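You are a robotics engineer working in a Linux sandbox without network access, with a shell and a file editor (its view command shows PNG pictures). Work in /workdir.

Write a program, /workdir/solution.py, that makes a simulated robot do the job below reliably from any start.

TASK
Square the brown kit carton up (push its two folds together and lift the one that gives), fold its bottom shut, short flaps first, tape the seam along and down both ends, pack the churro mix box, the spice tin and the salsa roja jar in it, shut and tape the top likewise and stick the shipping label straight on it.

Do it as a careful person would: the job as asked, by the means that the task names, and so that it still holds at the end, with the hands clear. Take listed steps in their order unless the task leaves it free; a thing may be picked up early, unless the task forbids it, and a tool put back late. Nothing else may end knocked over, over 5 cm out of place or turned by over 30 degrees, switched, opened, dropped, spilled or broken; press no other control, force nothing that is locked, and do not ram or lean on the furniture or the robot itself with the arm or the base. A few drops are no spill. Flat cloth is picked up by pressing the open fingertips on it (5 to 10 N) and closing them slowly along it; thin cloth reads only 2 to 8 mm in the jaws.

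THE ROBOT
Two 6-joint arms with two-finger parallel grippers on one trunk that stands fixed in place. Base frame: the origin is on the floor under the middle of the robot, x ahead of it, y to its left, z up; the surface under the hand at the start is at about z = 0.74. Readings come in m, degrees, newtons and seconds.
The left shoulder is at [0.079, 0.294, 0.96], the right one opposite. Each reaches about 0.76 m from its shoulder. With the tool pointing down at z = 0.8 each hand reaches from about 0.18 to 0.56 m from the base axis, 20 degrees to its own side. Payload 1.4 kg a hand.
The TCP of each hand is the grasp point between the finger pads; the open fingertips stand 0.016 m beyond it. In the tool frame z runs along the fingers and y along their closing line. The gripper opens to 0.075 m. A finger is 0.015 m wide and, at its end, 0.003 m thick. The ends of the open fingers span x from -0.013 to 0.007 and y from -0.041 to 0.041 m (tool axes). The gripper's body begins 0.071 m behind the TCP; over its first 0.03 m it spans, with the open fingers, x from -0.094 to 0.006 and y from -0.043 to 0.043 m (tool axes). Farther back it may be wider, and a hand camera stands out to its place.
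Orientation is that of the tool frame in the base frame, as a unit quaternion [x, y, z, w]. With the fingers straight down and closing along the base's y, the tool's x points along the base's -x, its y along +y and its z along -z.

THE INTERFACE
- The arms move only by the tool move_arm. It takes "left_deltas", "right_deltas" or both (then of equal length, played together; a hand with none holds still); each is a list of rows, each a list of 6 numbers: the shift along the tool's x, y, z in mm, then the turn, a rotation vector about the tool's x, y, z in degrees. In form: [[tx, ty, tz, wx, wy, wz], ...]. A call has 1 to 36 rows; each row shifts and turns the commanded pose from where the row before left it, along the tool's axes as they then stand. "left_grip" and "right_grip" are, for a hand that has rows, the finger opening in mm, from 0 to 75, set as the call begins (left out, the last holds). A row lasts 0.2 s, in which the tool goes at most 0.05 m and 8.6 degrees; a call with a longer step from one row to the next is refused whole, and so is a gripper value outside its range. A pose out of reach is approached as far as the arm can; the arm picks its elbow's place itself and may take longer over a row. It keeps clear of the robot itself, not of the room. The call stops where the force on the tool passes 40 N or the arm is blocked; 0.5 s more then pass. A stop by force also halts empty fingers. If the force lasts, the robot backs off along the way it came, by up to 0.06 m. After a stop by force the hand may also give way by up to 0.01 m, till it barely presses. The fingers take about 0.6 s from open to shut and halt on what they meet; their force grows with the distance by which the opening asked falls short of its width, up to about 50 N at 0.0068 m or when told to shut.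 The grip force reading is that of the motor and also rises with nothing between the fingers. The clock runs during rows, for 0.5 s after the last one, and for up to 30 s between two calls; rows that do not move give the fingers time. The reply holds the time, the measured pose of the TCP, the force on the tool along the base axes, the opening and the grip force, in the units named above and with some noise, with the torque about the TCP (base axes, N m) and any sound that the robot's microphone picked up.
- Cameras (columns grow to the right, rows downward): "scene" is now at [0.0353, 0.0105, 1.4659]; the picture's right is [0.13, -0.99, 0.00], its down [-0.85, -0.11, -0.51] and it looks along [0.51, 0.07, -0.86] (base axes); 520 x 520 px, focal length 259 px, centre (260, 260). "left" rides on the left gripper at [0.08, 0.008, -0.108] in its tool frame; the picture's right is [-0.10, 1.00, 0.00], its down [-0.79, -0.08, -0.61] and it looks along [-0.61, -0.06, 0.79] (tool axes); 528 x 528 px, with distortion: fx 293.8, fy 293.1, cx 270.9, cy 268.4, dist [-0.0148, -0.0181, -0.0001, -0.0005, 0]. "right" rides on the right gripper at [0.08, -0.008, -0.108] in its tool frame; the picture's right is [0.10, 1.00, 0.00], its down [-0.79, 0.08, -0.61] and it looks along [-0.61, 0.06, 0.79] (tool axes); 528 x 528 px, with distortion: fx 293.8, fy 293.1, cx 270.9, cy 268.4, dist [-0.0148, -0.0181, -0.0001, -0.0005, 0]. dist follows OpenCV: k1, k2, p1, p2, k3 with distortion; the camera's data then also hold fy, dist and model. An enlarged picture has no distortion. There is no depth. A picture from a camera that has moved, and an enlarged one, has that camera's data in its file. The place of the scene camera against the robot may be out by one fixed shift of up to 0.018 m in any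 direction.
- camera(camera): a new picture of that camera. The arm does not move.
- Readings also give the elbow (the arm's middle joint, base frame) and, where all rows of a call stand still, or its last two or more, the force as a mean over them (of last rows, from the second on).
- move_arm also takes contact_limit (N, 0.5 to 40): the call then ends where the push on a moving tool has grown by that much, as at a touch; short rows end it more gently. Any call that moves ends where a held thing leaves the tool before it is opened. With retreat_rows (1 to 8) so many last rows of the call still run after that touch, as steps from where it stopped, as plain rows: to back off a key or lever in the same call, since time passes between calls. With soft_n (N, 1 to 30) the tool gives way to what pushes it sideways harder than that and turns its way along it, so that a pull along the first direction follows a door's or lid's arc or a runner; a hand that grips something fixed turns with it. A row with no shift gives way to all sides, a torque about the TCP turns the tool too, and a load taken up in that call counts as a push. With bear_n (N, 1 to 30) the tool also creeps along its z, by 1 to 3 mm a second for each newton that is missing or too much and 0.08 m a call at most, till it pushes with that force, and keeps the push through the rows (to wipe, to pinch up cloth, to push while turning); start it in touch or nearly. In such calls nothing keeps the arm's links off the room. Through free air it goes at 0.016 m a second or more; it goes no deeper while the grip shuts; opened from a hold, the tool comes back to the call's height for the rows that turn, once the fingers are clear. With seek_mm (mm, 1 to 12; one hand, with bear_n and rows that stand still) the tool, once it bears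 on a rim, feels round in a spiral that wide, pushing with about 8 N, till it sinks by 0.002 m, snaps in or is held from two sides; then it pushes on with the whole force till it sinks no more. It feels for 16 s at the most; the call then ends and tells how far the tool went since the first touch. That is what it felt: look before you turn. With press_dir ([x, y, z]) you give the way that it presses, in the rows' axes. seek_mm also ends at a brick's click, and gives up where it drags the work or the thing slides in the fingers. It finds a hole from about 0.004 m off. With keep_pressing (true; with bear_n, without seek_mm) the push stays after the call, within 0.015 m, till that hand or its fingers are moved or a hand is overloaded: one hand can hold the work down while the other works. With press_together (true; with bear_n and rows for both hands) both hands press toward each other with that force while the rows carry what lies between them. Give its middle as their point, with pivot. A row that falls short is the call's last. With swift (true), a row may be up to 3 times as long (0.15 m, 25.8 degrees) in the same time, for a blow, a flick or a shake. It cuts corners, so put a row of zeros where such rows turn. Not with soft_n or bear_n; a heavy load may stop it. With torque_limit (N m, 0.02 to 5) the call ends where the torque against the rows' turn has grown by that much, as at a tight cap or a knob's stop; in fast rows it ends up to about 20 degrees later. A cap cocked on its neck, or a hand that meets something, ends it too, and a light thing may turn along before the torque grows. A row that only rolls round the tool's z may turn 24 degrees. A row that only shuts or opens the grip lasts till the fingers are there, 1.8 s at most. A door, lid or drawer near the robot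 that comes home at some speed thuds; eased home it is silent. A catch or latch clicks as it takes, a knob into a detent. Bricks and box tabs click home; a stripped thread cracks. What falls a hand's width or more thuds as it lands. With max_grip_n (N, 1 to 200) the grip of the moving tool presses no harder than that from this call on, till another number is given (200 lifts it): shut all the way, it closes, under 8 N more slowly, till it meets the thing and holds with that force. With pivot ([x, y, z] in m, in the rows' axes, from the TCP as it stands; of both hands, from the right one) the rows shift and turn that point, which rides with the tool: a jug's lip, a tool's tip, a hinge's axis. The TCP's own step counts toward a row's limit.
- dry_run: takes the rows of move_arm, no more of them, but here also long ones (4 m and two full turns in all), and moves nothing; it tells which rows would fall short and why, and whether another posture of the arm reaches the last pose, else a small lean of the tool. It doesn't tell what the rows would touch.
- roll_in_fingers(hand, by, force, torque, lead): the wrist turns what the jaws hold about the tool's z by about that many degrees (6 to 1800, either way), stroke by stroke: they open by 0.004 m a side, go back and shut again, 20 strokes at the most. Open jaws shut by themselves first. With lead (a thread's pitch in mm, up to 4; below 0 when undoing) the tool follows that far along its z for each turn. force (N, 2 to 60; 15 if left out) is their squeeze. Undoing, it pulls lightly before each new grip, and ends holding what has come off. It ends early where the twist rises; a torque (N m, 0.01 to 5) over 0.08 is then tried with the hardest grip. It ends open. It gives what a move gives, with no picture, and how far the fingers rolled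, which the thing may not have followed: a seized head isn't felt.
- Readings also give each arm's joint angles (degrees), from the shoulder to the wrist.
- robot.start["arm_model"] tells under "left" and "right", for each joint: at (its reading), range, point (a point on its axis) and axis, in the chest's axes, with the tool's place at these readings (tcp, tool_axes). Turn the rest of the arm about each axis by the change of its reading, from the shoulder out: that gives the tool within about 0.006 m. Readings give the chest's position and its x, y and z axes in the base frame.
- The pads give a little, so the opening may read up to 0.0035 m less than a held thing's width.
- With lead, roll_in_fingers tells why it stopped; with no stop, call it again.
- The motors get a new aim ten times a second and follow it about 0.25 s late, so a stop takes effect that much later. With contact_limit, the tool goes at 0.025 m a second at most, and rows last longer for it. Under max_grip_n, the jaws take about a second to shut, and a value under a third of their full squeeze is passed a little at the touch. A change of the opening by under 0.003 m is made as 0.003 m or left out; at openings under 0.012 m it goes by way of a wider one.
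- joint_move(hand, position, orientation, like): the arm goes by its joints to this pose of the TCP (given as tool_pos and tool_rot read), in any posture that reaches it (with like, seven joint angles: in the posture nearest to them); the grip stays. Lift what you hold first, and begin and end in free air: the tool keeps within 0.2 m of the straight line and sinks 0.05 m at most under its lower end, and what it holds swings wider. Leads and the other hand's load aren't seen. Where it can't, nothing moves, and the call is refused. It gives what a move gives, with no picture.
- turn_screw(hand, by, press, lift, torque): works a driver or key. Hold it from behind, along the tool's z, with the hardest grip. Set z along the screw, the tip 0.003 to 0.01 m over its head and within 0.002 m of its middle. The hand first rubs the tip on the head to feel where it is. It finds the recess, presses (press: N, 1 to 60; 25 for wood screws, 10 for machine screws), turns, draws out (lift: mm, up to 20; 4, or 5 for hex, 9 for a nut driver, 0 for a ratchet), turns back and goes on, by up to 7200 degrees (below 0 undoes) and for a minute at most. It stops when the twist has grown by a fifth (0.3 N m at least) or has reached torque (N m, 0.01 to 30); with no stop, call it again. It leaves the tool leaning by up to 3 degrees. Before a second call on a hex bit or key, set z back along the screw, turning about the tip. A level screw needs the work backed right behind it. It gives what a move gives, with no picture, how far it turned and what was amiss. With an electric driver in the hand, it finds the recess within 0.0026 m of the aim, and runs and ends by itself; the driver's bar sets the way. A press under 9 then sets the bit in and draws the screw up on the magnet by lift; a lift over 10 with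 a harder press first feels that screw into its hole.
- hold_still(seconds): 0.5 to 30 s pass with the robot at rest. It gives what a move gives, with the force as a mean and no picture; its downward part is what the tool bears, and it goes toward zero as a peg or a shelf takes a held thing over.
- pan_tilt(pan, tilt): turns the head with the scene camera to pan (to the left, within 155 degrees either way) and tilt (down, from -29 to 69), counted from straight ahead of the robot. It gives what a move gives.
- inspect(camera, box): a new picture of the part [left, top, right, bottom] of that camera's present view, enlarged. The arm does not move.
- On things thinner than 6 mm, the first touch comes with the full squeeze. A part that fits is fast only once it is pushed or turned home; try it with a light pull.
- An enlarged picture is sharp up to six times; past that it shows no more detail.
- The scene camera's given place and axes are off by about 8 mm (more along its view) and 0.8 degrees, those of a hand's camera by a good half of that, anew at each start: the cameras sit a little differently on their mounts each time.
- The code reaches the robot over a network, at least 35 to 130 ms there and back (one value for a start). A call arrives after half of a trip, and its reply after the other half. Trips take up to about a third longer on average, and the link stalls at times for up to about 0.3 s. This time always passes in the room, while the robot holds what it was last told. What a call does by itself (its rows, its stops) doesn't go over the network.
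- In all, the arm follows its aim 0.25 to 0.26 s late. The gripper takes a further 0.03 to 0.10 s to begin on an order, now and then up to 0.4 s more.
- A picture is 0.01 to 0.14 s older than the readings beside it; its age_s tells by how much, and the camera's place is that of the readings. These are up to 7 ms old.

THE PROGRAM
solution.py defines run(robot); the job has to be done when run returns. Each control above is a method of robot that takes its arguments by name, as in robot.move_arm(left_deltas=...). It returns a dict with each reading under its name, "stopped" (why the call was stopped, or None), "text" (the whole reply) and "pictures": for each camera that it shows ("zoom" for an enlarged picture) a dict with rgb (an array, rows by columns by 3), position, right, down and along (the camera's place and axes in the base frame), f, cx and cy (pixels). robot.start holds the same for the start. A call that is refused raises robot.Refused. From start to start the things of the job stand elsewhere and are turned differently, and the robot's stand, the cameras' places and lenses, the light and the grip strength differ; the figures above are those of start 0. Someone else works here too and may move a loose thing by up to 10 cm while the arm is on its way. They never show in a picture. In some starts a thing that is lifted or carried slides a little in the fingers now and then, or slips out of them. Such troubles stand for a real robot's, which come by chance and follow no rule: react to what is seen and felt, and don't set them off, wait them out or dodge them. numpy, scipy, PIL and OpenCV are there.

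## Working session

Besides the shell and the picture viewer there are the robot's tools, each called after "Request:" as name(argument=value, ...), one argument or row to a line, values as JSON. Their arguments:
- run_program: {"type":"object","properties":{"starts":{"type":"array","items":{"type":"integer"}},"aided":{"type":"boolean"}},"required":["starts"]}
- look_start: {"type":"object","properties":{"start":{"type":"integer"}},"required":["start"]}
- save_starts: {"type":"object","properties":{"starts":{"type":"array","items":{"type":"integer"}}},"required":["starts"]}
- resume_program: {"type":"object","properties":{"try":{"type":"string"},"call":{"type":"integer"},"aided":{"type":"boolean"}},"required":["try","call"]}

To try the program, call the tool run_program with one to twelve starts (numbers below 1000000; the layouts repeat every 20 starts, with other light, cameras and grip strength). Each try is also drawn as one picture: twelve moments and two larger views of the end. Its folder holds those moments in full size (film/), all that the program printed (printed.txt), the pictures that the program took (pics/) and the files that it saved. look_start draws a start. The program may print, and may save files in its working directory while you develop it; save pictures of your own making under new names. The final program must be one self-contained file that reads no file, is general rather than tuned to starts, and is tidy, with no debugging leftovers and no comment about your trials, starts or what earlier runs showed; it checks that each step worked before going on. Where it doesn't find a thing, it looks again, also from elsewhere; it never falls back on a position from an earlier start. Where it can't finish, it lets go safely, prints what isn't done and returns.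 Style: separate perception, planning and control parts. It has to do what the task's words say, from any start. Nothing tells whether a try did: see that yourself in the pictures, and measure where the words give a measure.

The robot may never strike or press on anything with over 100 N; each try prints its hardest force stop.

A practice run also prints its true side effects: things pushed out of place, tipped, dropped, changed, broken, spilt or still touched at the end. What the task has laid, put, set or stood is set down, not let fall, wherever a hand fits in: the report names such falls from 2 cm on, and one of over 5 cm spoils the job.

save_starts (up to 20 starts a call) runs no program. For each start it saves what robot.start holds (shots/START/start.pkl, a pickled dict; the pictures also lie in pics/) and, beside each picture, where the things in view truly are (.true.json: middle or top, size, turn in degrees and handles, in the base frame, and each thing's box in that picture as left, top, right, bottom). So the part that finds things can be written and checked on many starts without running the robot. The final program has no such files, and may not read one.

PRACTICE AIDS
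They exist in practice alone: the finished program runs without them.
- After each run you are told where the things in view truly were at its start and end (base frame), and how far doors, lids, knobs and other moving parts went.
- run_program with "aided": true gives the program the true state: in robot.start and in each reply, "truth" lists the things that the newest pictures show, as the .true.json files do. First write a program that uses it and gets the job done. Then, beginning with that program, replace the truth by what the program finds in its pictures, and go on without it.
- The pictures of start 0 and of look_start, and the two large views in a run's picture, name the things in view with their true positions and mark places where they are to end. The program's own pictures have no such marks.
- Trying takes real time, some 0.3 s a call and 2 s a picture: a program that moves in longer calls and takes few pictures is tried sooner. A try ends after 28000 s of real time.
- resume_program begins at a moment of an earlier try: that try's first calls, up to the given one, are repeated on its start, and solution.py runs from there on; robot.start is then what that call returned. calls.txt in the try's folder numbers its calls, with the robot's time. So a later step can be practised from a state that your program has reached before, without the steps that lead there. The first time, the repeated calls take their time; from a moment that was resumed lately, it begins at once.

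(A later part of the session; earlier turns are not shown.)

Request:
run_program(
  starts=[16,6,13,8,10,5],
  aided=true,
)

```text
start 16: the program ran to its end; ended at 300 s after 198 calls; force stops 0; side effects: none; picture: runs/049_start16/film.png
truly, at the start (base frame, m): brown kit carton middle [0.528, -0.083, 0.742], turned -94.0 degrees; churro mix box middle [0.439, 0.095, 0.759], turned 136.0 degrees; brown kit carton inside top [0.483, -0.08, 0.818], turned -94.0 degrees; spice tin middle [0.568, 0.252, 0.756], turned -12.0 degrees; salsa roja jar middle [0.424, 0.303, 0.76], turned 141.0 degrees; shipping label middle [0.665, 0.175, 0.815], turned -90.0 degrees; brown kit carton front bottom flap middle [0.439, -0.077, 0.742], turned to 0.0 degrees (shut 90.0, open 0.0); brown kit carton left bottom flap middle [0.445, -0.042, 0.748], turned to 0.0 degrees (shut 90.0, open 0.0); brown kit carton back bottom flap middle [0.429, -0.226, 0.751], turned to 0.0 degrees (shut 90.0, open 0.0); brown kit carton left wall middle [0.53, -0.048, 0.748], turned to 2.0 degrees (shut 90.0, open 0.0); brown kit carton back wall middle [0.518, -0.232, 0.751], turned to 178.0 degrees (shut 90.0, open 0.0); brown kit carton left top flap middle [0.615, -0.053, 0.748], turned to 0.0 degrees (shut 90.0, open 0.0); brown kit carton front top flap middle [0.616, -0.089, 0.742], turned to 0.0 degrees (shut 90.0, open 0.0); brown kit carton back top flap middle [0.606, -0.238, 0.751], turned to 0.0 degrees (shut 90.0, open 0.0); folded teal t-shirt middle [0.576, 0.738, 0.791], turned -90.0 degrees
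truly, at the end (base frame, m): churro mix box middle [0.493, 0.457, 0.755], turned 180.0 degrees; spice tin middle [0.608, 0.334, 0.756], turned -47.0 degrees; salsa roja jar middle [0.424, 0.303, 0.76], turned 141.0 degrees; shipping label middle [0.665, 0.175, 0.815], turned -90.0 degrees
truly, parts that move: brown kit carton front bottom flap turns from 90 (shut) to 0 (open) degrees: 0 at the start, -49.7 to 9.8 on the way, -49.7 at the end; brown kit carton left bottom flap turns from 90 (shut) to 0 (open) degrees: 0 at the start, -1.3 to 134.4 on the way, 79.5 at the end; brown kit carton back bottom flap turns from 90 (shut) to 0 (open) degrees: 0 at the start, -9.7 to 42.9 on the way, 19.3 at the end; brown kit carton left wall turns from 90 (shut) to 0 (open) degrees: 2 at the start, 2 to 135 on the way, 88.1 at the end; brown kit carton back wall turns from 90 (shut) to 0 (open) degrees: 178 at the start, 45 to 178 on the way, 91.9 at the end; brown kit carton left top flap turns from 90 (shut) to 0 (open) degrees: 0 at the start, 0 to 0.9 on the way, 0.8 at the end; brown kit carton front top flap turns from 90 (shut) to 0 (open) degrees: 0 at the start, -14.2 to 6.6 on the way, 0.6 at the end; brown kit carton back top flap turns from 90 (shut) to 0 (open) degrees: 0 at the start, -1.4 to 1.5 on the way, 1.5 at the end

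start 6: the program ran to its end; ended at 429 s after 290 calls; force stops 0; side effects: none; picture: runs/049_start6/film.png
truly, at the start (base frame, m): brown kit carton middle [0.505, -0.167, 0.742], turned -98.0 degrees; churro mix box middle [0.557, 0.034, 0.759], turned -47.0 degrees; brown kit carton inside top [0.461, -0.16, 0.818], turned -98.0 degrees; spice tin middle [0.438, 0.047, 0.756], turned -130.0 degrees; salsa roja jar middle [0.491, 0.171, 0.76], turned 171.0 degrees; shipping label middle [0.682, 0.081, 0.815], turned -95.0 degrees; brown kit carton back bottom flap middle [0.395, -0.302, 0.751], turned to 0.0 degrees (shut 90.0, open 0.0); brown kit carton front bottom flap middle [0.417, -0.154, 0.742], turned to 0.0 degrees (shut 90.0, open 0.0); brown kit carton left bottom flap middle [0.426, -0.12, 0.748], turned to 0.0 degrees (shut 90.0, open 0.0); brown kit carton back wall middle [0.483, -0.315, 0.751], turned to 178.0 degrees (shut 90.0, open 0.0); brown kit carton left wall middle [0.51, -0.132, 0.748], turned to 2.0 degrees (shut 90.0, open 0.0); brown kit carton back top flap middle [0.57, -0.328, 0.751], turned to 0.0 degrees (shut 90.0, open 0.0); brown kit carton front top flap middle [0.593, -0.18, 0.742], turned to 0.0 degrees (shut 90.0, open 0.0); brown kit carton left top flap middle [0.594, -0.145, 0.748], turned to 0.0 degrees (shut 90.0, open 0.0); folded teal t-shirt middle [0.576, 0.638, 0.791], turned -90.0 degrees; folded teal t-shirt middle [0.578, 0.645, 0.771], turned -89.0 degrees
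truly, at the end (base frame, m): brown kit carton middle [0.421, -0.196, 0.865], turned -72.0 degrees; churro mix box middle [0.585, 0.277, 0.759], turned -60.0 degrees; brown kit carton inside top [0.494, -0.173, 0.91], turned -72.0 degrees; salsa roja jar middle [0.493, 0.314, 0.76], turned -93.0 degrees; shipping label middle [0.682, 0.081, 0.815], turned -95.0 degrees; brown kit carton front bottom flap middle [0.424, -0.196, 0.953], turned to 5.8 degrees (shut 90.0, open 0.0); brown kit carton right bottom flap middle [0.518, -0.246, 0.913], turned to 88.7 degrees (shut 90.0, open 0.0); brown kit carton right wall middle [0.529, -0.282, 0.865], turned to 87.8 degrees (shut 90.0, open 0.0); folded teal t-shirt middle [0.576, 0.638, 0.791], turned -90.0 degrees
truly, parts that move: brown kit carton back bottom flap turns from 90 (shut) to 0 (open) degrees: 0 at the start, -10.6 to 90.4 on the way, 53.2 at the end; brown kit carton front bottom flap turns from 90 (shut) to 0 (open) degrees: 0 at the start, -3.7 to 49.4 on the way, 5.8 at the end; brown kit carton left bottom flap turns from 90 (shut) to 0 (open) degrees: 0 at the start, -0.6 to 145.8 on the way, 87.7 at the end; brown kit carton back wall turns from 90 (shut) to 0 (open) degrees: 178 at the start, 45 to 178 on the way, 92.2 at the end; brown kit carton left wall turns from 90 (shut) to 0 (open) degrees: 2 at the start, 2 to 135 on the way, 87.8 at the end; brown kit carton back top flap turns from 90 (shut) to 0 (open) degrees: 0 at the start, -0.3 to 19.8 on the way, 7.6 at the end; brown kit carton front top flap turns from 90 (shut) to 0 (open) degrees: 0 at the start, -31.8 to 1 on the way, -13.9 at the end; brown kit carton left top flap turns from 90 (shut) to 0 (open) degrees: 0 at the start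, 0 to 2.8 on the way, 1.3 at the end

start 13: the program ran to its end; ended at 342 s after 229 calls; force stops 0; side effects: none; picture: runs/049_start13/film.png
truly, at the start (base frame, m): brown kit carton middle [0.428, -0.062, 0.742], turned -79.0 degrees; churro mix box middle [0.413, 0.149, 0.759], turned 168.0 degrees; brown kit carton inside top [0.384, -0.071, 0.818], turned -79.0 degrees; spice tin middle [0.62, -0.015, 0.756], turned -162.0 degrees; salsa roja jar middle [0.449, 0.26, 0.76], turned -92.0 degrees; shipping label middle [0.623, 0.169, 0.815], turned -91.0 degrees; brown kit carton left bottom flap middle [0.338, -0.044, 0.748], turned to 0.0 degrees (shut 90.0, open 0.0); brown kit carton front bottom flap middle [0.34, -0.079, 0.742], turned to 0.0 degrees (shut 90.0, open 0.0); brown kit carton left wall middle [0.421, -0.028, 0.748], turned to 2.0 degrees (shut 90.0, open 0.0); brown kit carton back bottom flap middle [0.368, -0.226, 0.751], turned to 0.0 degrees (shut 90.0, open 0.0); brown kit carton back wall middle [0.456, -0.21, 0.751], turned to 178.0 degrees (shut 90.0, open 0.0); brown kit carton left top flap middle [0.505, -0.012, 0.748], turned to 0.0 degrees (shut 90.0, open 0.0); brown kit carton front top flap middle [0.515, -0.046, 0.742], turned to 0.0 degrees (shut 90.0, open 0.0); brown kit carton back top flap middle [0.543, -0.193, 0.751], turned to 0.0 degrees (shut 90.0, open 0.0); label feeder middle [0.649, 0.168, 0.777], turned -91.0 degrees
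truly, at the end (base frame, m): brown kit carton middle [0.344, -0.168, 0.865], turned -77.0 degrees; churro mix box middle [0.41, 0.406, 0.759], turned -179.0 degrees; spice tin middle [0.62, -0.015, 0.756], turned -162.0 degrees; salsa roja jar middle [0.449, 0.26, 0.76], turned -92.0 degrees; shipping label middle [0.623, 0.169, 0.815], turned -91.0 degrees; brown kit carton right bottom flap middle [0.433, -0.221, 0.912], turned to 91.1 degrees (shut 90.0, open 0.0); brown kit carton front bottom flap middle [0.372, -0.162, 0.941], turned to 49.8 degrees (shut 90.0, open 0.0); folded teal t-shirt middle [0.476, 0.738, 0.791], turned -90.0 degrees; folded teal t-shirt middle [0.478, 0.745, 0.771], turned -89.0 degrees; brown kit carton right top flap middle [0.444, -0.257, 0.781], turned to -0.0 degrees (shut 90.0, open 0.0); folded teal t-shirt middle [0.466, 0.739, 0.75], turned -91.0 degrees; red tape gun middle [0.538, -0.429, 0.769], turned 60.0 degrees; brown kit carton front top flap middle [0.337, -0.17, 0.777], turned to -12.2 degrees (shut 90.0, open 0.0)
truly, parts that move: brown kit carton left bottom flap turns from 90 (shut) to 0 (open) degrees: 0 at the start, -0.6 to 152.1 on the way, 91.5 at the end; brown kit carton front bottom flap turns from 90 (shut) to 0 (open) degrees: 0 at the start, -2.4 to 90.4 on the way, 49.8 at the end; brown kit carton left wall turns from 90 (shut) to 0 (open) degrees: 2 at the start, 2 to 135 on the way, 92 at the end; brown kit carton back bottom flap turns from 90 (shut) to 0 (open) degrees: 0 at the start, -14 to 44.9 on the way, 21.3 at the end; brown kit carton back wall turns from 90 (shut) to 0 (open) degrees: 178 at the start, 45 to 178 on the way, 88 at the end; brown kit carton left top flap turns from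 90 (shut) to 0 (open) degrees: 0 at the start, 0 to 4.6 on the way, 1.3 at the end; brown kit carton front top flap turns from 90 (shut) to 0 (open) degrees: 0 at the start, -29.8 to 1 on the way, -12.2 at the end; brown kit carton back top flap turns from 90 (shut) to 0 (open) degrees: 0 at the start, -7.3 to 2.5 on the way, 0 at the end

start 8: the program ran to its end; ended at 331 s after 222 calls; force stops 1, the hardest at 41 N; side effects: none; picture: runs/049_start8/film.png
truly, at the start (base frame, m): churro mix box middle [0.463, -0.071, 0.759], turned 16.0 degrees; brown kit carton inside top [0.47, -0.25, 0.818], turned -91.0 degrees; spice tin middle [0.481, 0.07, 0.756], turned -80.0 degrees; salsa roja jar middle [0.322, -0.052, 0.76], turned 94.0 degrees; shipping label middle [0.595, -0.052, 0.815], turned -89.0 degrees; brown kit carton left bottom flap middle [0.43, -0.215, 0.748], turned to 0.0 degrees (shut 90.0, open 0.0); brown kit carton front bottom flap middle [0.426, -0.25, 0.742], turned to 0.0 degrees (shut 90.0, open 0.0); folded teal t-shirt middle [0.476, 0.538, 0.791], turned -90.0 degrees; brown kit carton back bottom flap middle [0.424, -0.4, 0.751], turned to 0.0 degrees (shut 90.0, open 0.0); folded teal t-shirt middle [0.478, 0.545, 0.771], turned -89.0 degrees; folded teal t-shirt middle [0.466, 0.539, 0.75], turned -91.0 degrees; brown kit carton left wall middle [0.515, -0.215, 0.748], turned to 2.0 degrees (shut 90.0, open 0.0); brown kit carton back wall middle [0.513, -0.4, 0.751], turned to 178.0 degrees (shut 90.0, open 0.0); brown kit carton left top flap middle [0.6, -0.216, 0.748], turned to 0.0 degrees (shut 90.0, open 0.0); brown kit carton front top flap middle [0.603, -0.251, 0.742], turned to 0.0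 degrees (shut 90.0, open 0.0); brown kit carton back top flap middle [0.602, -0.401, 0.751], turned to 0.0 degrees (shut 90.0, open 0.0)
truly, at the end (base frame, m): brown kit carton middle [0.304, -0.159, 0.866], turned -95.0 degrees; churro mix box middle [0.556, 0.165, 0.759], turned -89.0 degrees; brown kit carton inside top [0.38, -0.165, 0.911], turned -95.0 degrees; spice tin middle [0.48, 0.191, 0.756], turned -89.0 degrees; salsa roja jar middle [0.327, 0.205, 0.76], turned 171.0 degrees; shipping label middle [0.595, -0.052, 0.815], turned -89.0 degrees; brown kit carton right bottom flap middle [0.371, -0.278, 0.951], turned to 8.3 degrees (shut 90.0, open 0.0); brown kit carton right wall middle [0.37, -0.283, 0.866], turned to 84.7 degrees (shut 90.0, open 0.0); folded teal t-shirt middle [0.476, 0.538, 0.791], turned -90.0 degrees; red tape gun middle [0.411, -0.654, 0.769], turned 31.0 degrees; folded teal t-shirt middle [0.478, 0.545, 0.771], turned -89.0 degrees; brown kit carton front bottom flap middle [0.304, -0.159, 0.955], turned to 0.2 degrees (shut 90.0, open 0.0); brown kit carton right top flap middle [0.369, -0.284, 0.781], turned to -0.8 degrees (shut 90.0, open 0.0); folded teal t-shirt middle [0.466, 0.539, 0.75], turned -91.0 degrees; brown kit carton back bottom flap middle [0.454, -0.185, 0.955], turned to 1.4 degrees (shut 90.0, open 0.0)
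truly, parts that move: brown kit carton left bottom flap turns from 90 (shut) to 0 (open) degrees: 0 at the start, -1.3 to 56.2 on the way, 26.3 at the end; brown kit carton front bottom flap turns from 90 (shut) to 0 (open) degrees: 0 at the start, -7.3 to 1.8 on the way, 0.2 at the end; brown kit carton back bottom flap turns from 90 (shut) to 0 (open) degrees: 0 at the start, -11.4 to 6.3 on the way, 1.4 at the end; brown kit carton left wall turns from 90 (shut) to 0 (open) degrees: 2 at the start, 2 to 135 on the way, 86.3 at the end; brown kit carton back wall turns from 90 (shut) to 0 (open) degrees: 178 at the start, 45 to 178 on the way, 93.7 at the end; brown kit carton left top flap turns from 90 (shut) to 0 (open) degrees: 0 at the start, 0 to 4.9 on the way, 0.3 at the end; brown kit carton front top flap turns from 90 (shut) to 0 (open) degrees: 0 at the start, -29.1 to 3.7 on the way, -3.3 at the end; brown kit carton back top flap turns from 90 (shut) to 0 (open) degrees: 0 at the start, -1.9 to 16.8 on the way, 4.9 at the end

start 10: the program ran to its end; ended at 354 s after 246 calls; force stops 0; side effects: none; picture: runs/049_start10/film.png
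truly, at the start (base frame, m): brown kit carton middle [0.32, -0.099, 0.742], turned -77.0 degrees; churro mix box middle [0.384, 0.129, 0.759], turned -108.0 degrees; brown kit carton inside top [0.277, -0.11, 0.818], turned -77.0 degrees; spice tin middle [0.29, 0.168, 0.756], turned 98.0 degrees; salsa roja jar middle [0.291, 0.302, 0.76], turned -4.0 degrees; shipping label middle [0.503, 0.183, 0.815], turned -124.0 degrees; brown kit carton left bottom flap middle [0.229, -0.084, 0.748], turned to 0.0 degrees (shut 90.0, open 0.0); brown kit carton left wall middle [0.312, -0.065, 0.748], turned to 2.0 degrees (shut 90.0, open 0.0); brown kit carton front bottom flap middle [0.234, -0.12, 0.742], turned to 0.0 degrees (shut 90.0, open 0.0); label feeder middle [0.524, 0.169, 0.777], turned -124.0 degrees; brown kit carton left top flap middle [0.395, -0.046, 0.748], turned to 0.0 degrees (shut 90.0, open 0.0); brown kit carton front top flap middle [0.407, -0.079, 0.742], turned to 0.0 degrees (shut 90.0, open 0.0); brown kit carton back bottom flap middle [0.268, -0.266, 0.751], turned to 0.0 degrees (shut 90.0, open 0.0); brown kit carton back wall middle [0.354, -0.245, 0.751], turned to 178.0 degrees (shut 90.0, open 0.0); brown kit carton back top flap middle [0.441, -0.225, 0.751], turned to 0.0 degrees (shut 90.0, open 0.0)
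truly, at the end (base frame, m): brown kit carton middle [0.359, -0.17, 0.865], turned -76.0 degrees; churro mix box middle [0.392, 0.161, 0.759], turned -109.0 degrees; spice tin middle [0.29, 0.168, 0.756], turned 98.0 degrees; salsa roja jar middle [0.291, 0.302, 0.76], turned -4.0 degrees; shipping label middle [0.502, 0.184, 0.815], turned -124.0 degrees; folded teal t-shirt middle [0.416, 0.739, 0.75], turned -91.0 degrees; brown kit carton right bottom flap middle [0.449, -0.22, 0.911], turned to 92.4 degrees (shut 90.0, open 0.0); brown kit carton front bottom flap middle [0.386, -0.163, 0.942], turned to 47.6 degrees (shut 90.0, open 0.0); red tape gun middle [0.545, -0.628, 0.769], turned -117.0 degrees; brown kit carton right top flap middle [0.461, -0.257, 0.781], turned to -1.3 degrees (shut 90.0, open 0.0)
truly, parts that move: brown kit carton left bottom flap turns from 90 (shut) to 0 (open) degrees: 0 at the start, -0.5 to 146.2 on the way, 88.8 at the end; brown kit carton left wall turns from 90 (shut) to 0 (open) degrees: 2 at the start, 2 to 135 on the way, 92.4 at the end; brown kit carton front bottom flap turns from 90 (shut) to 0 (open) degrees: 0 at the start, -2.6 to 90.3 on the way, 47.6 at the end; brown kit carton left top flap turns from 90 (shut) to 0 (open) degrees: 0 at the start, 0 to 0.1 on the way, 0.1 at the end; brown kit carton front top flap turns from 90 (shut) to 0 (open) degrees: 0 at the start, -31.9 to 3.6 on the way, -12.8 at the end; brown kit carton back bottom flap turns from 90 (shut) to 0 (open) degrees: 0 at the start, -10.3 to 90.4 on the way, 52.8 at the end; brown kit carton back wall turns from 90 (shut) to 0 (open) degrees: 178 at the start, 45 to 178 on the way, 87.6 at the end; brown kit carton back top flap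 turns from 90 (shut) to 0 (open) degrees: 0 at the start, 0 to 9.3 on the way, 0.7 at the end

start 5: the program ran to its end; ended at 397 s after 295 calls; force stops 0; side effects: none; picture: runs/049_start5/film.png
truly, at the start (base frame, m): brown kit carton middle [0.519, -0.215, 0.742], turned -65.0 degrees; churro mix box middle [0.548, 0.012, 0.759], turned -87.0 degrees; brown kit carton inside top [0.479, -0.234, 0.818], turned -65.0 degrees; spice tin middle [0.464, 0.018, 0.756], turned 96.0 degrees; salsa roja jar middle [0.495, 0.112, 0.76], turned -10.0 degrees; shipping label middle [0.707, 0.005, 0.815], turned -63.0 degrees; brown kit carton left bottom flap middle [0.427, -0.22, 0.748], turned to 0.0 degrees (shut 90.0, open 0.0); brown kit carton front bottom flap middle [0.439, -0.253, 0.742], turned to 0.0 degrees (shut 90.0, open 0.0); brown kit carton left wall middle [0.504, -0.184, 0.748], turned to 2.0 degrees (shut 90.0, open 0.0); brown kit carton back bottom flap middle [0.503, -0.389, 0.751], turned to 0.0 degrees (shut 90.0, open 0.0); brown kit carton back wall middle [0.583, -0.351, 0.751], turned to 178.0 degrees (shut 90.0, open 0.0); folded teal t-shirt middle [0.576, 0.588, 0.791], turned -90.0 degrees; brown kit carton left top flap middle [0.581, -0.147, 0.748], turned to 0.0 degrees (shut 90.0, open 0.0); folded teal t-shirt middle [0.578, 0.595, 0.771], turned -89.0 degrees; brown kit carton front top flap middle [0.599, -0.177, 0.742], turned to 0.0 degrees (shut 90.0, open 0.0); folded teal t-shirt middle [0.566, 0.589, 0.75], turned -91.0 degrees
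truly, at the end (base frame, m): brown kit carton middle [0.385, -0.165, 0.866], turned -82.0 degrees; churro mix box middle [0.552, 0.193, 0.759], turned 21.0 degrees; brown kit carton inside top [0.461, -0.155, 0.911], turned -82.0 degrees; spice tin middle [0.411, 0.243, 0.756], turned 91.0 degrees; salsa roja jar middle [0.501, 0.261, 0.76], turned 76.0 degrees; shipping label middle [0.707, 0.005, 0.815], turned -63.0 degrees; brown kit carton right wall middle [0.477, -0.266, 0.866], turned to 89.9 degrees (shut 90.0, open 0.0); brown kit carton right bottom flap middle [0.471, -0.228, 0.915], turned to 87.2 degrees (shut 90.0, open 0.0); folded teal t-shirt middle [0.576, 0.588, 0.791], turned -90.0 degrees; brown kit carton front bottom flap middle [0.415, -0.161, 0.941], turned to 51.2 degrees (shut 90.0, open 0.0); red tape gun middle [0.533, -0.498, 0.769], turned 45.0 degrees; folded teal t-shirt middle [0.578, 0.595, 0.771], turned -89.0 degrees
truly, parts that move: brown kit carton left bottom flap turns from 90 (shut) to 0 (open) degrees: 0 at the start, -1.1 to 144 on the way, 87.2 at the end; brown kit carton front bottom flap turns from 90 (shut) to 0 (open) degrees: 0 at the start, -1.5 to 90.3 on the way, 51.2 at the end; brown kit carton left wall turns from 90 (shut) to 0 (open) degrees: 2 at the start, 2 to 135 on the way, 89.9 at the end; brown kit carton back bottom flap turns from 90 (shut) to 0 (open) degrees: 0 at the start, -9.1 to 90.3 on the way, 53.1 at the end; brown kit carton back wall turns from 90 (shut) to 0 (open) degrees: 178 at the start, 45 to 178 on the way, 90.1 at the end; brown kit carton left top flap turns from 90 (shut) to 0 (open) degrees: 0 at the start, 0 to 9.5 on the way, 1.3 at the end; brown kit carton front top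 flap turns from 90 (shut) to 0 (open) degrees: 0 at the start, -5.6 to 6.1 on the way, -0.2 at the end; brown kit carton back top flap turns from 90 (shut) to 0 (open) degrees: 0 at the start, -5.4 to 7.4 on the way, 3.1 at the end
```

```bash
cd /workdir; for s in 16 6 13 8 10 5; do echo "== $s"; grep -E "FAIL|DONE|stopped" runs/049_start$s/log.txt | cut -c1-150 | head -9; done
```

```text
== 16
[21 20s] DONE 0 finding the things
[52 90s] DONE 1 squaring the carton
[63 110s] DONE 2 standing it bottom up
[101 160s] FAIL seal/fold_short_flaps/overbend_short_flaps/expect_carton the carton is not where it was
[157 233s] FAIL whole/seal/shut_long_flaps/fold a flap does not give
[169 256s] FAIL fold_short_flaps/shift/lead/grip_flap the jaws missed a flap
[181 277s] FAIL fold_short_flaps/shift/lead/grip_flap the jaws missed a flap
== 6
[19 17s] DONE 0 finding the things
[80 134s] FAIL _run_code/whole/square_up/square the carton does not stay square
[95 161s] DONE 1 squaring the carton
[106 181s] DONE 2 standing it bottom up
[151 243s] FAIL overbend_short_flaps/stroke/command/reaching a pose is out of the right arm's reach
[168 270s] FAIL overbend_short_flaps/stroke/command/reaching a pose is out of the right arm's reach
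[232 350s] FAIL _run_code/whole/seal/shut_long_flaps the long flaps do not lie flat
[272 406s] FAIL _run_code/whole/seal/shut_long_flaps the long flaps do not lie flat
== 13
[21 21s] DONE 0 finding the things
[59 104s] DONE 1 squaring the carton
[70 132s] DONE 2 standing it bottom up
[108 183s] FAIL seal/fold_short_flaps/overbend_short_flaps/expect_carton the carton is not where it was
[141 233s] FAIL whole/seal/shut_long_flaps/expect_carton the carton is not where it was
  !stopped move_arm stopped in row 3 (left hand): the arm was blocked (hand on something outside); the commanded pose is now the measured one
[169 273s] FAIL whole/seal/shut_long_flaps/stroke stopped in row 3 (left hand): the arm was blocked (hand on something outside); the commanded pose is
[200 308s] FAIL whole/seal/shut_long_flaps/fold a flap does not give
[229 341s] FAIL _run_code/whole/return_gun/carry the tape gun could not be picked up
== 8
[21 17s] DONE 0 finding the things
[74 121s] DONE 1 squaring the carton
[85 147s] DONE 2 standing it bottom up
  !stopped move_arm stopped in row 2 (right hand): the force on the tool passed its limit at 41 N (the readings are from after the stop); the commande
[127 203s] FAIL seal/fold_short_flaps/overbend_short_flaps/stroke stopped in row 2 (right hand): the force on the tool passed its limit at 41 N (the r
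[155 248s] FAIL seal/shift/lead/grip_flap the jaws missed a flap
[176 277s] FAIL whole/seal/shut_long_flaps/expect_carton the carton is not where it was
  !stopped move_arm stopped in row 1 (right hand): the arm was blocked; the commanded pose is now the measured one
[190 298s] FAIL seal/shut_long_flaps/fold/stroke stopped in row 1 (right hand): the arm was blocked; the commanded pose is now the measured one
== 10
[21 20s] DONE 0 finding the things
[56 98s] DONE 1 squaring the carton
[67 122s] DONE 2 standing it bottom up
[94 158s] FAIL seal/fold_short_flaps/overbend_short_flaps/expect_carton the carton is not where it was
  !stopped move_arm stopped in row 3 (left hand): the arm was blocked (hand on something outside); the commanded pose is now the measured one
[156 248s] FAIL whole/seal/shut_long_flaps/stroke stopped in row 3 (left hand): the arm was blocked (hand on something outside); the commanded pose is
[187 289s] FAIL _run_code/whole/seal/shut_long_flaps the long flaps do not lie flat
[218 325s] FAIL whole/seal/shut_long_flaps/fold a flap does not give
[246 353s] FAIL _run_code/whole/return_gun/carry the tape gun could not be picked up
== 5
[19 17s] DONE 0 finding the things
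[80 131s] DONE 1 squaring the carton
[93 154s] DONE 2 standing it bottom up
  !stopped move_arm stopped in row 3 (left hand): the arm was blocked (hand on something outside); the commanded pose is now the measured one
[177 265s] FAIL whole/seal/shut_long_flaps/stroke stopped in row 3 (left hand): the arm was blocked (hand on something outside); the commanded pose is
[209 299s] FAIL whole/seal/shut_long_flaps/fold a flap does not give
  !stopped move_arm stopped in row 3 (left hand): the arm was blocked (hand on something outside); the commanded pose is now the measured one
[234 331s] FAIL whole/seal/shut_long_flaps/stroke stopped in row 3 (left hand): the arm was blocked (hand on something outside); the commanded pose is
[266 367s] FAIL whole/seal/shut_long_flaps/fold a flap does not give
```

```bash
cd /workdir; f(){ awk -v a=$2 -v b=$3 '$1>=a && $1<=b' runs/049_start$1/trace.txt | sed -E 's/ [0-9]+s / /; s/[a-z_]+\/([a-z_]+\/[a-z_]+) /\1 /' | cut -c1-175; }; echo 16; f 16 75 112; grep -E "see" runs/049_start16/log.txt | sed -n 7,13p | cut -c1-170; echo 5; f 5 160 177
```

```text
16
76 crease/travel R lag[0 1 2] F[3 -3 -1] w70 | [378 -55 866] -79 90 c86 [-0 -0 1 0]  
80 grip_flap/stroke R lag[-2 0 -2] F[-5 4 1] w70 | [378 -55 866] -79 90 c86 [-0 -0 1 0]  
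81 grip_flap/grip R lag[-0 -0 -3] F[1 -0 0] w2 | [383 -55 867] -76 90 c88 [-0 -0 1 -1]  
82 crease/stroke R lag[16 19 40] F[4 -4 22] w3 | [405 -68 877] -87 81 c96 [10 -0 -4 55]  
83 crease/stroke R lag[0 -1 -2] F[-1 1 -1] w2 | [384 -60 867] -76 90 c87 [-0 -0 -1 31]  
84 crease/grip R lag[1 -0 -1] F[1 -0 -0] w70 | [384 -60 866] -76 90 c87 [-0 -0 -1 28]  
85 crease/stroke R lag[-2 0 -3] F[-0 -0 -2] w70 | [384 -60 866] -76 90 c87 [-0 -0 -1 28]  
87 crease/travel R lag[-1 -1 2] F[1 -6 -2] w70 | [384 -60 866] -76 90 c87 [-0 -0 -1 28]  
91 grip_flap/stroke R lag[-0 1 1] F[-0 1 2] w70 | [384 -60 866] -76 90 c87 [-0 -0 -1 28]  
92 grip_flap/grip R lag[-0 0 0] F[-0 -0 -0] w2 | [381 -62 866] -74 90 c88 [-0 0 -1 28]  
93 crease/stroke R lag[-13 2 27] F[-0 -2 13] w3 | [380 -51 870] -73 89 c87 [2 56 -1 28]  
94 crease/stroke R lag[-0 1 2] F[-1 2 2] w2 | [381 -61 866] -74 90 c88 [1 33 -1 28]  
95 crease/grip R lag[-2 -1 0] F[-2 6 0] w70 | [381 -61 866] -74 90 c88 [1 28 -1 28]  
96 crease/stroke R lag[0 -1 -0] F[4 -7 -3] w70 | [381 -61 866] -74 90 c88 [1 28 -1 28]  
98 overbend_short_flaps/travel L lag[1 0 2] F[2 2 2] w0 R lag[5 17 14] F[0 -3 1] w2 | [347 -125 866] -51 90 c90 [1 -4 -1 28]  
102 back_off/grip R lag[3 1 2] F[0 -1 -1] w18 | [347 -125 866] -51 90 c90 [1 8 -1 28]  
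103 back_off/stroke L lag[0 -0 0] F[0 -1 -1] w0 R lag[1 1 0] F[-0 1 1] w18 | [347 -125 866] -51 90 c90 [1 8 -1 28]  
104 back_off/stroke L lag[2 -1 -4] F[-0 -0 -1] w0 R lag[0 0 -3] F[4 7 3] w18 | [347 -125 866] -51 90 c90 [1 8 -1 28]  
105 rest/travel L lag[1 1 -1] F[1 1 -2] w0 R lag[1 -0 -2] F[-0 -1 0] w18 | [347 -125 866] -51 90 c90 [1 8 -1 28]  
107 lead/travel L lag[-1 2 3] F[-5 1 -2] w70 | [347 -125 866] -51 90 c90 [1 8 -1 28]  
111 grip_flap/stroke L lag[1 0 3] F[3 -0 2] w70 | [347 -125 866] -51 90 c90 [1 8 -1 28]  
112 grip_flap/grip L lag[1 1 1] F[0 -1 0] w2 | [349 -124 866] -52 90 c90 [-0 8 -1 28]  
[77 131s]  see crease/expect_carton 0.29 on its op [453 -35 -76] c94 [0 0 0 0] err [-1 5 3] c86 [-0 -0 1 0]
[86 143s]  see fold_short_flaps/crease 0.72 on its op [457 -39 -75] c93 [32 0 0 0] err [-2 2 1] c87 [-0 -0 -1 28]
[88 145s]  see crease/expect_carton 0.65 on its op [456 -39 -76] c92 [32 0 0 0] err [-2 3 0] c87 [-0 -0 -1 28]
[97 157s]  see fold_short_flaps/crease 0.76 on its op [453 -36 -73] c92 [32 32 0 0] err [-2 4 1] c88 [1 28 -1 28]
[99 160s]  see overbend_short_flaps/expect_carton 0.63 on its op [405 -72 -51] c90 [32 32 0 0] err [-2 5 0] c90 [1 -4 -1 28]
[106 166s]  see whole/recover 0.60 on its op [406 -72 -51] c90 [32 32 0 0] err [-1 4 0] c90 [1 8 -1 28]
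[108 172s]  see lead/expect_carton 0.32 on its op [407 -72 -51] c90 [32 32 0 0] err [0 4 -0] c90 [1 8 -1 28]
5
160 shut_long_flaps/grip L lag[-1 0 0] F[1 1 2] w2 | [393 -172 866] -81 90 c87 [0 83 -1 86]  
161 fold/stroke R lag[-4 -9 -9] F[0 9 5] w0 L lag[-2 3 -1] F[-1 -5 4] w3 | [392 -173 866] -81 90 c90 [0 84 26 86]  
162 fold/stroke R lag[-3 -9 -14] F[-1 4 2] w0 L lag[-2 2 -2] F[-1 -3 4] w3 | [391 -173 866] -82 90 c90 [0 86 45 87]  
163 fold/stroke R lag[-1 4 -1] F[-1 3 4] w0 L lag[-2 -2 -2] F[2 -1 6] w3 | [388 -174 866] -82 90 c90 [1 87 43 86]  
164 fold/stroke R lag[-1 16 12] F[-1 -0 5] w0 L lag[-2 -2 -2] F[-2 -5 4] w3 | [387 -174 866] -82 90 c90 [1 87 44 86]  
165 fold/stroke R lag[-1 8 2] F[-1 5 7] w0 L lag[-2 -2 -2] F[-3 -5 2] w3 | [387 -174 866] -82 90 c90 [1 88 59 87]  
166 fold/stroke R lag[-1 9 -3] F[0 -4 6] w0 L lag[-1 -4 -1] F[-3 -3 2] w2 | [387 -174 866] -82 90 c90 [1 90 90 90]  
167 shut_long_flaps/stroke L lag[-0 -4 -0] F[-3 -2 1] w2 R lag[0 8 -5] F[-1 -2 16] w0 | [387 -174 866] -82 90 c90 [1 90 90 90]  
168 shut_long_flaps/grip L lag[-0 -5 -0] F[-0 0 -1] w30 | [387 -174 866] -82 90 c90 [1 90 90 90]  
169 shut_long_flaps/stroke L lag[-2 1 -5] F[-2 -1 -2] w30 | [387 -174 866] -82 90 c90 [1 90 90 90]  
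170 shut_long_flaps/stroke L lag[-1 0 2] F[0 1 3] w0 | [387 -174 866] -82 90 c90 [1 90 90 90]  
171 fold/stroke L lag[-7 6 -11] F[-2 -6 4] w0 | [393 -173 866] -82 90 c90 [13 90 90 90]  
172 fold/stroke L lag[-6 5 -8] F[-3 -7 3] w0 | [396 -173 866] -82 90 c90 [28 90 90 90]  
173 fold/stroke L lag[-4 -3 -2] F[-4 -8 3] w0 | [396 -173 866] -82 90 c90 [39 90 90 90]  
174 fold/stroke L lag[1 -16 2] F[0 -3 6] w0 | [397 -172 866] -82 90 c90 [45 90 90 90]  
175 fold/stroke L lag[3 -24 9] F[-2 -4 10] w0 | [397 -173 866] -82 90 c90 [49 90 90 90]  
176 shut_long_flaps/stroke L lag[5 -31 9] F[-0 -3 16] w0 | [397 -172 866] -82 90 c90 [55 90 90 90]  
177 shut_long_flaps/stroke L lag[0 0 0] F[-1 -2 1] w42 | [404 -171 866] -80 90 c90 [73 89 82 89]  stopped in row 3 (left hand): the arm was blocked (hand on something outside)
```

```bash
cd /workdir; f(){ awk -v a=$2 -v b=$3 '$1>=a && $1<=b' runs/049_start$1/trace.txt | sed -E 's/ [0-9]+s / /; s/[a-z_]+\/([a-z_]+\/[a-z_]+) /\1 /; s/shut_long_flaps/slf/; s/overbend_short_flaps/ob/' | cut -c1-135; }; echo 16; f 16 130 157 | grep -E "fold|slf|ob/"; echo 6; f 6 213 232; echo 10; f 10 139 156
```

```text
16
141 slf/travel L lag[1 1 -4] F[1 1 0] w60 R lag[0 -2 1] F[1 -8 -3] w0 | [388 -175 866] -82 90 c88 [-0 88 -1 81]  
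145 slf/stroke L lag[0 1 1] F[-6 -3 -2] w60 | [388 -175 866] -82 90 c88 [-0 88 -1 81]  
146 slf/grip L lag[0 0 1] F[-1 0 1] w2 | [389 -175 866] -83 90 c88 [-0 88 -1 81]  
147 fold/stroke R lag[1 -10 -10] F[-1 9 7] w0 L lag[-1 4 -1] F[-3 -5 3] w2 | [389 -175 866] -83 90 c88 [0 88 30 81]  
148 fold/stroke R lag[4 3 -2] F[1 8 5] w0 L lag[-1 -1 -1] F[1 -3 6] w2 | [384 -176 866] -84 90 c87 [1 88 33 81]  
149 fold/stroke R lag[5 14 9] F[1 2 5] w0 L lag[-1 -3 -1] F[2 -2 5] w2 | [381 -176 866] -85 90 c87 [1 88 34 81]  
150 fold/stroke R lag[5 13 8] F[0 8 8] w0 L lag[-1 -2 -1] F[1 -3 6] w2 | [381 -176 866] -85 90 c87 [1 88 35 82]  
151 fold/stroke R lag[6 11 6] F[0 5 8] w0 L lag[-2 -2 -2] F[0 -5 5] w2 | [381 -176 866] -85 90 c87 [1 88 36 82]  
152 fold/stroke R lag[5 8 4] F[1 7 11] w0 L lag[-2 -2 -2] F[-0 -5 4] w2 | [381 -176 866] -85 90 c87 [1 88 38 82]  
153 fold/stroke R lag[6 24 9] F[1 3 8] w0 L lag[-1 -4 -1] F[1 -1 5] w2 | [380 -176 866] -85 90 c87 [1 88 39 83]  
154 fold/stroke R lag[7 24 7] F[1 7 12] w0 L lag[-1 -4 -1] F[2 -4 7] w2 | [379 -176 866] -85 90 c87 [1 88 39 83]  
155 fold/stroke R lag[7 24 4] F[1 7 13] w0 L lag[-1 -4 -2] F[-1 -5 5] w2 | [379 -176 866] -85 90 c87 [1 88 40 83]  
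156 fold/stroke R lag[7 24 3] F[1 8 13] w0 L lag[-2 -4 -1] F[-1 -6 3] w2 | [379 -176 866] -85 90 c87 [2 88 42 83]  
157 fold/stroke R lag[7 23 3] F[-0 7 12] w0 L lag[-2 -4 -1] F[-1 -5 5] w2 | [379 -176 866] -85 90 c87 [2 88 43 84]  
6
213 slf/stroke L lag[-1 -0 6] F[0 0 2] w60 | [390 -169 865] -82 89 c88 [-0 88 -1 88]  
214 slf/grip L lag[-2 -1 4] F[-1 1 0] w3 | [388 -169 865] -82 89 c88 [-0 88 -1 88]  
215 fold/stroke R lag[-1 -14 -13] F[0 7 6] w0 L lag[-4 4 2] F[-1 -4 3] w3 | [388 -169 865] -82 89 c88 [-0 88 33 88]  
216 fold/stroke R lag[-0 -4 -12] F[0 7 4] w0 L lag[-3 3 3] F[-1 -2 6] w3 | [388 -170 865] -83 89 c88 [-0 88 45 88]  
217 fold/stroke R lag[1 8 1] F[-0 -0 3] w0 L lag[-2 0 3] F[-3 -2 5] w3 | [384 -171 866] -83 90 c88 [0 88 44 88]  
218 fold/stroke R lag[1 15 8] F[1 -2 5] w0 L lag[-3 -1 3] F[-1 -2 5] w3 | [383 -171 866] -83 90 c88 [0 88 52 88]  
219 fold/stroke R lag[2 9 -2] F[0 3 4] w0 L lag[-3 -0 3] F[-3 -3 3] w3 | [383 -171 866] -83 90 c88 [0 89 66 88]  
220 fold/stroke R lag[3 11 -3] F[-0 -3 5] w0 L lag[-1 -4 3] F[-4 -4 3] w3 | [383 -171 866] -83 90 c88 [0 90 90 90]  
221 slf/stroke L lag[-1 -4 4] F[-3 -3 -0] w3 R lag[3 10 -5] F[-1 2 15] w0 | [383 -171 866] -83 90 c88 [0 90 90 90]  
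222 slf/grip L lag[-1 -3 4] F[-1 -0 1] w30 | [383 -171 866] -83 90 c88 [0 90 90 90]  
223 slf/stroke L lag[-1 1 -5] F[-2 -3 -2] w30 | [383 -171 866] -83 90 c88 [0 90 90 90]  
224 slf/stroke L lag[1 -0 3] F[1 1 2] w0 | [383 -171 866] -83 90 c88 [0 90 90 90]  
225 fold/stroke L lag[-7 4 -11] F[-1 -5 4] w0 | [388 -170 865] -83 89 c88 [13 90 90 90]  
226 fold/stroke L lag[-7 2 -8] F[-6 -8 3] w0 | [389 -170 864] -83 89 c88 [27 90 90 90]  
227 fold/stroke L lag[-4 -3 -3] F[-0 -4 6] w0 | [391 -170 864] -83 89 c88 [39 90 90 90]  
228 fold/stroke L lag[0 -16 0] F[-1 -5 7] w0 | [392 -170 864] -83 89 c88 [45 90 90 90]  
229 fold/stroke L lag[3 -24 7] F[-4 -6 10] w0 | [393 -170 863] -83 89 c88 [49 90 90 90]  
230 slf/stroke L lag[-11 -49 -25] F[3 -4 12] w0 | [396 -169 862] -83 89 c88 [35 90 90 90]  
231 slf/stroke L lag[-15 -69 -23] F[-2 -12 20] w41 | [411 -165 863] -90 90 c91 [38 90 90 90]  
232 slf/stroke R lag[-0 1 1] F[-0 -10 -3] w0 | [456 -135 865] -111 89 c90 [24 88 53 88]  
10
139 slf/stroke L lag[-7 12 6] F[1 1 3] w60 | [369 -167 865] -79 89 c88 [0 93 -2 86]  
140 slf/grip L lag[-7 12 5] F[-0 -0 -0] w3 | [374 -166 865] -77 89 c87 [0 93 -1 86]  
141 fold/stroke R lag[1 -7 -6] F[1 6 7] w0 L lag[-9 15 3] F[-5 -6 2] w3 | [374 -166 865] -77 89 c88 [0 93 26 86]  
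142 fold/stroke R lag[2 -8 -12] F[0 6 5] w0 L lag[-9 15 3] F[-3 -5 3] w3 | [374 -166 865] -77 89 c88 [0 93 47 86]  
143 fold/stroke R lag[2 6 -0] F[0 5 4] w0 L lag[-9 13 4] F[1 -2 6] w3 | [371 -167 865] -78 90 c87 [0 93 48 86]  
144 fold/stroke R lag[4 12 1] F[0 -1 3] w0 L lag[-8 12 4] F[-1 -1 6] w3 | [371 -167 865] -78 90 c87 [0 93 61 86]  
145 fold/stroke R lag[4 13 -2] F[0 -3 2] w0 L lag[-7 9 4] F[-1 -2 3] w3 | [371 -167 865] -78 90 c87 [0 93 84 89]  
146 slf/stroke L lag[-6 9 6] F[0 0 2] w3 R lag[7 11 -10] F[-1 -2 12] w0 | [371 -167 865] -77 90 c87 [0 93 90 90]  
147 slf/grip L lag[-6 10 5] F[-1 -1 -1] w30 | [371 -167 865] -77 90 c87 [0 93 90 90]  
148 slf/stroke L lag[-9 13 -2] F[-3 -2 -3] w30 | [370 -167 865] -77 90 c87 [0 93 90 90]  
149 slf/stroke L lag[-7 10 3] F[2 1 2] w0 | [370 -167 865] -77 90 c87 [0 93 90 90]  
150 fold/stroke L lag[-13 16 -11] F[-0 -5 5] w0 | [372 -167 865] -77 89 c87 [15 93 90 90]  
151 fold/stroke L lag[-13 12 -7] F[2 -1 5] w0 | [373 -167 865] -77 89 c87 [29 93 90 90]  
152 fold/stroke L lag[-11 4 -0] F[-4 -5 4] w0 | [374 -167 865] -77 89 c87 [39 93 90 90]  
153 fold/stroke L lag[-7 -6 6] F[-1 -6 5] w0 | [374 -166 865] -77 89 c87 [45 93 90 90]  
154 fold/stroke L lag[-4 -11 11] F[-4 -5 8] w0 | [375 -166 865] -77 89 c87 [54 93 90 90]  
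155 slf/stroke L lag[-10 7 -1] F[1 2 11] w0 | [375 -166 864] -77 89 c87 [90 93 90 90]  
156 slf/stroke L lag[0 0 0] F[-1 -1 2] w42 | [378 -165 865] -77 89 c88 [80 93 85 89]  stopped in row 3 (left hand): the arm was blocked
```

```bash
cd /workdir; grep -h "blocked" runs/049_start*/log.txt | grep '!stopped' | cut -c1-260 | sort | uniq -c; f(){ awk -v a=$2 -v b=$3 '$1>=a && $1<=b' runs/049_start$1/trace.txt | sed -E 's/ [0-9]+s / /; s/[a-z_]+\/([a-z_]+\/[a-z_]+) /\1 /; s/shut_long_flaps/slf/; s/overbend_short_flaps/ob/' | cut -c1-135; }; echo 10; f 10 108 138; grep -E "^(156|155) " runs/049_start10/calls.txt | cut -c1-900
```

```text
      1   !stopped move_arm stopped in row 1 (right hand): the arm was blocked; the commanded pose is now the measured one
      4   !stopped move_arm stopped in row 3 (left hand): the arm was blocked (hand on something outside); the commanded pose is now the measured one
10
109 ob/travel L lag[-4 5 3] F[1 2 0] w0 R lag[1 1 1] F[1 1 0] w0 | [306 -56 865] -89 90 c84 [-0 30 -1 29]  
113 ob/stroke L lag[-11 5 5] F[-5 -3 0] w0 R lag[3 0 4] F[1 -0 2] w0 | [306 -59 865] -89 90 c85 [-2 45 -2 45]  
114 ob/stroke L lag[-6 9 10] F[2 3 7] w0 R lag[-1 2 7] F[-0 2 6] w0 | [308 -60 865] -89 89 c86 [-3 69 -3 69]  
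115 ob/stroke L lag[-10 9 -4] F[3 2 4] w0 R lag[2 -1 -4] F[-3 -0 5] w0 | [307 -60 865] -89 89 c88 [-2 104 -2 108]  
116 ob/stroke L lag[-19 9 -6] F[1 -2 1] w0 R lag[6 -2 -2] F[-2 -0 3] w0 | [307 -60 865] -89 89 c87 [-2 126 -2 138]  
117 ob/stroke L lag[-15 7 2] F[3 3 4] w0 R lag[9 -3 0] F[-2 -1 1] w0 | [306 -60 865] -89 89 c87 [-2 154 -2 146]  
118 ob/stroke L lag[-13 7 1] F[2 0 1] w0 R lag[8 -3 0] F[-5 5 3] w0 | [306 -60 865] -89 89 c87 [-2 153 -2 144]  
120 ob/stroke L lag[-8 7 3] F[-4 -7 -5] w0 R lag[-1 -1 1] F[1 -5 -4] w0 | [307 -60 865] -89 89 c87 [-2 96 -2 94]  
122 rest/travel R lag[3 2 1] F[1 1 -0] w0 | [307 -60 865] -89 89 c87 [-2 96 -2 94]  
123 lead/travel L lag[-7 10 0] F[2 3 0] w70 | [307 -60 865] -89 89 c87 [-2 96 -2 94]  
127 grip_flap/stroke L lag[-6 9 4] F[-0 1 2] w70 | [307 -60 865] -89 89 c87 [-2 96 -2 94]  
128 grip_flap/grip L lag[-6 7 3] F[-1 -1 1] w3 | [308 -60 865] -87 89 c88 [-0 93 -2 86]  
129 lead/stroke L lag[-10 12 4] F[-2 -1 -0] w3 | [370 -167 865] -79 89 c88 [0 93 -2 86]  
130 lead/grip L lag[-7 13 5] F[-0 -0 0] w70 | [369 -167 865] -79 89 c88 [0 93 -2 86]  
131 lead/stroke L lag[-8 15 6] F[-3 -2 -3] w70 | [369 -167 865] -79 89 c88 [0 93 -2 86]  
133 rest/travel L lag[-7 -9 2] F[2 -1 -0] w70 | [369 -167 865] -79 89 c88 [0 93 -2 86]  
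135 slf/travel L lag[-10 13 1] F[-2 -1 -1] w60 R lag[1 -4 1] F[0 -5 -2] w0 | [369 -167 865] -79 89 c88 [0 93 -2 86]  
155 245.9 s move_arm
156 247.6 s move_arm
```

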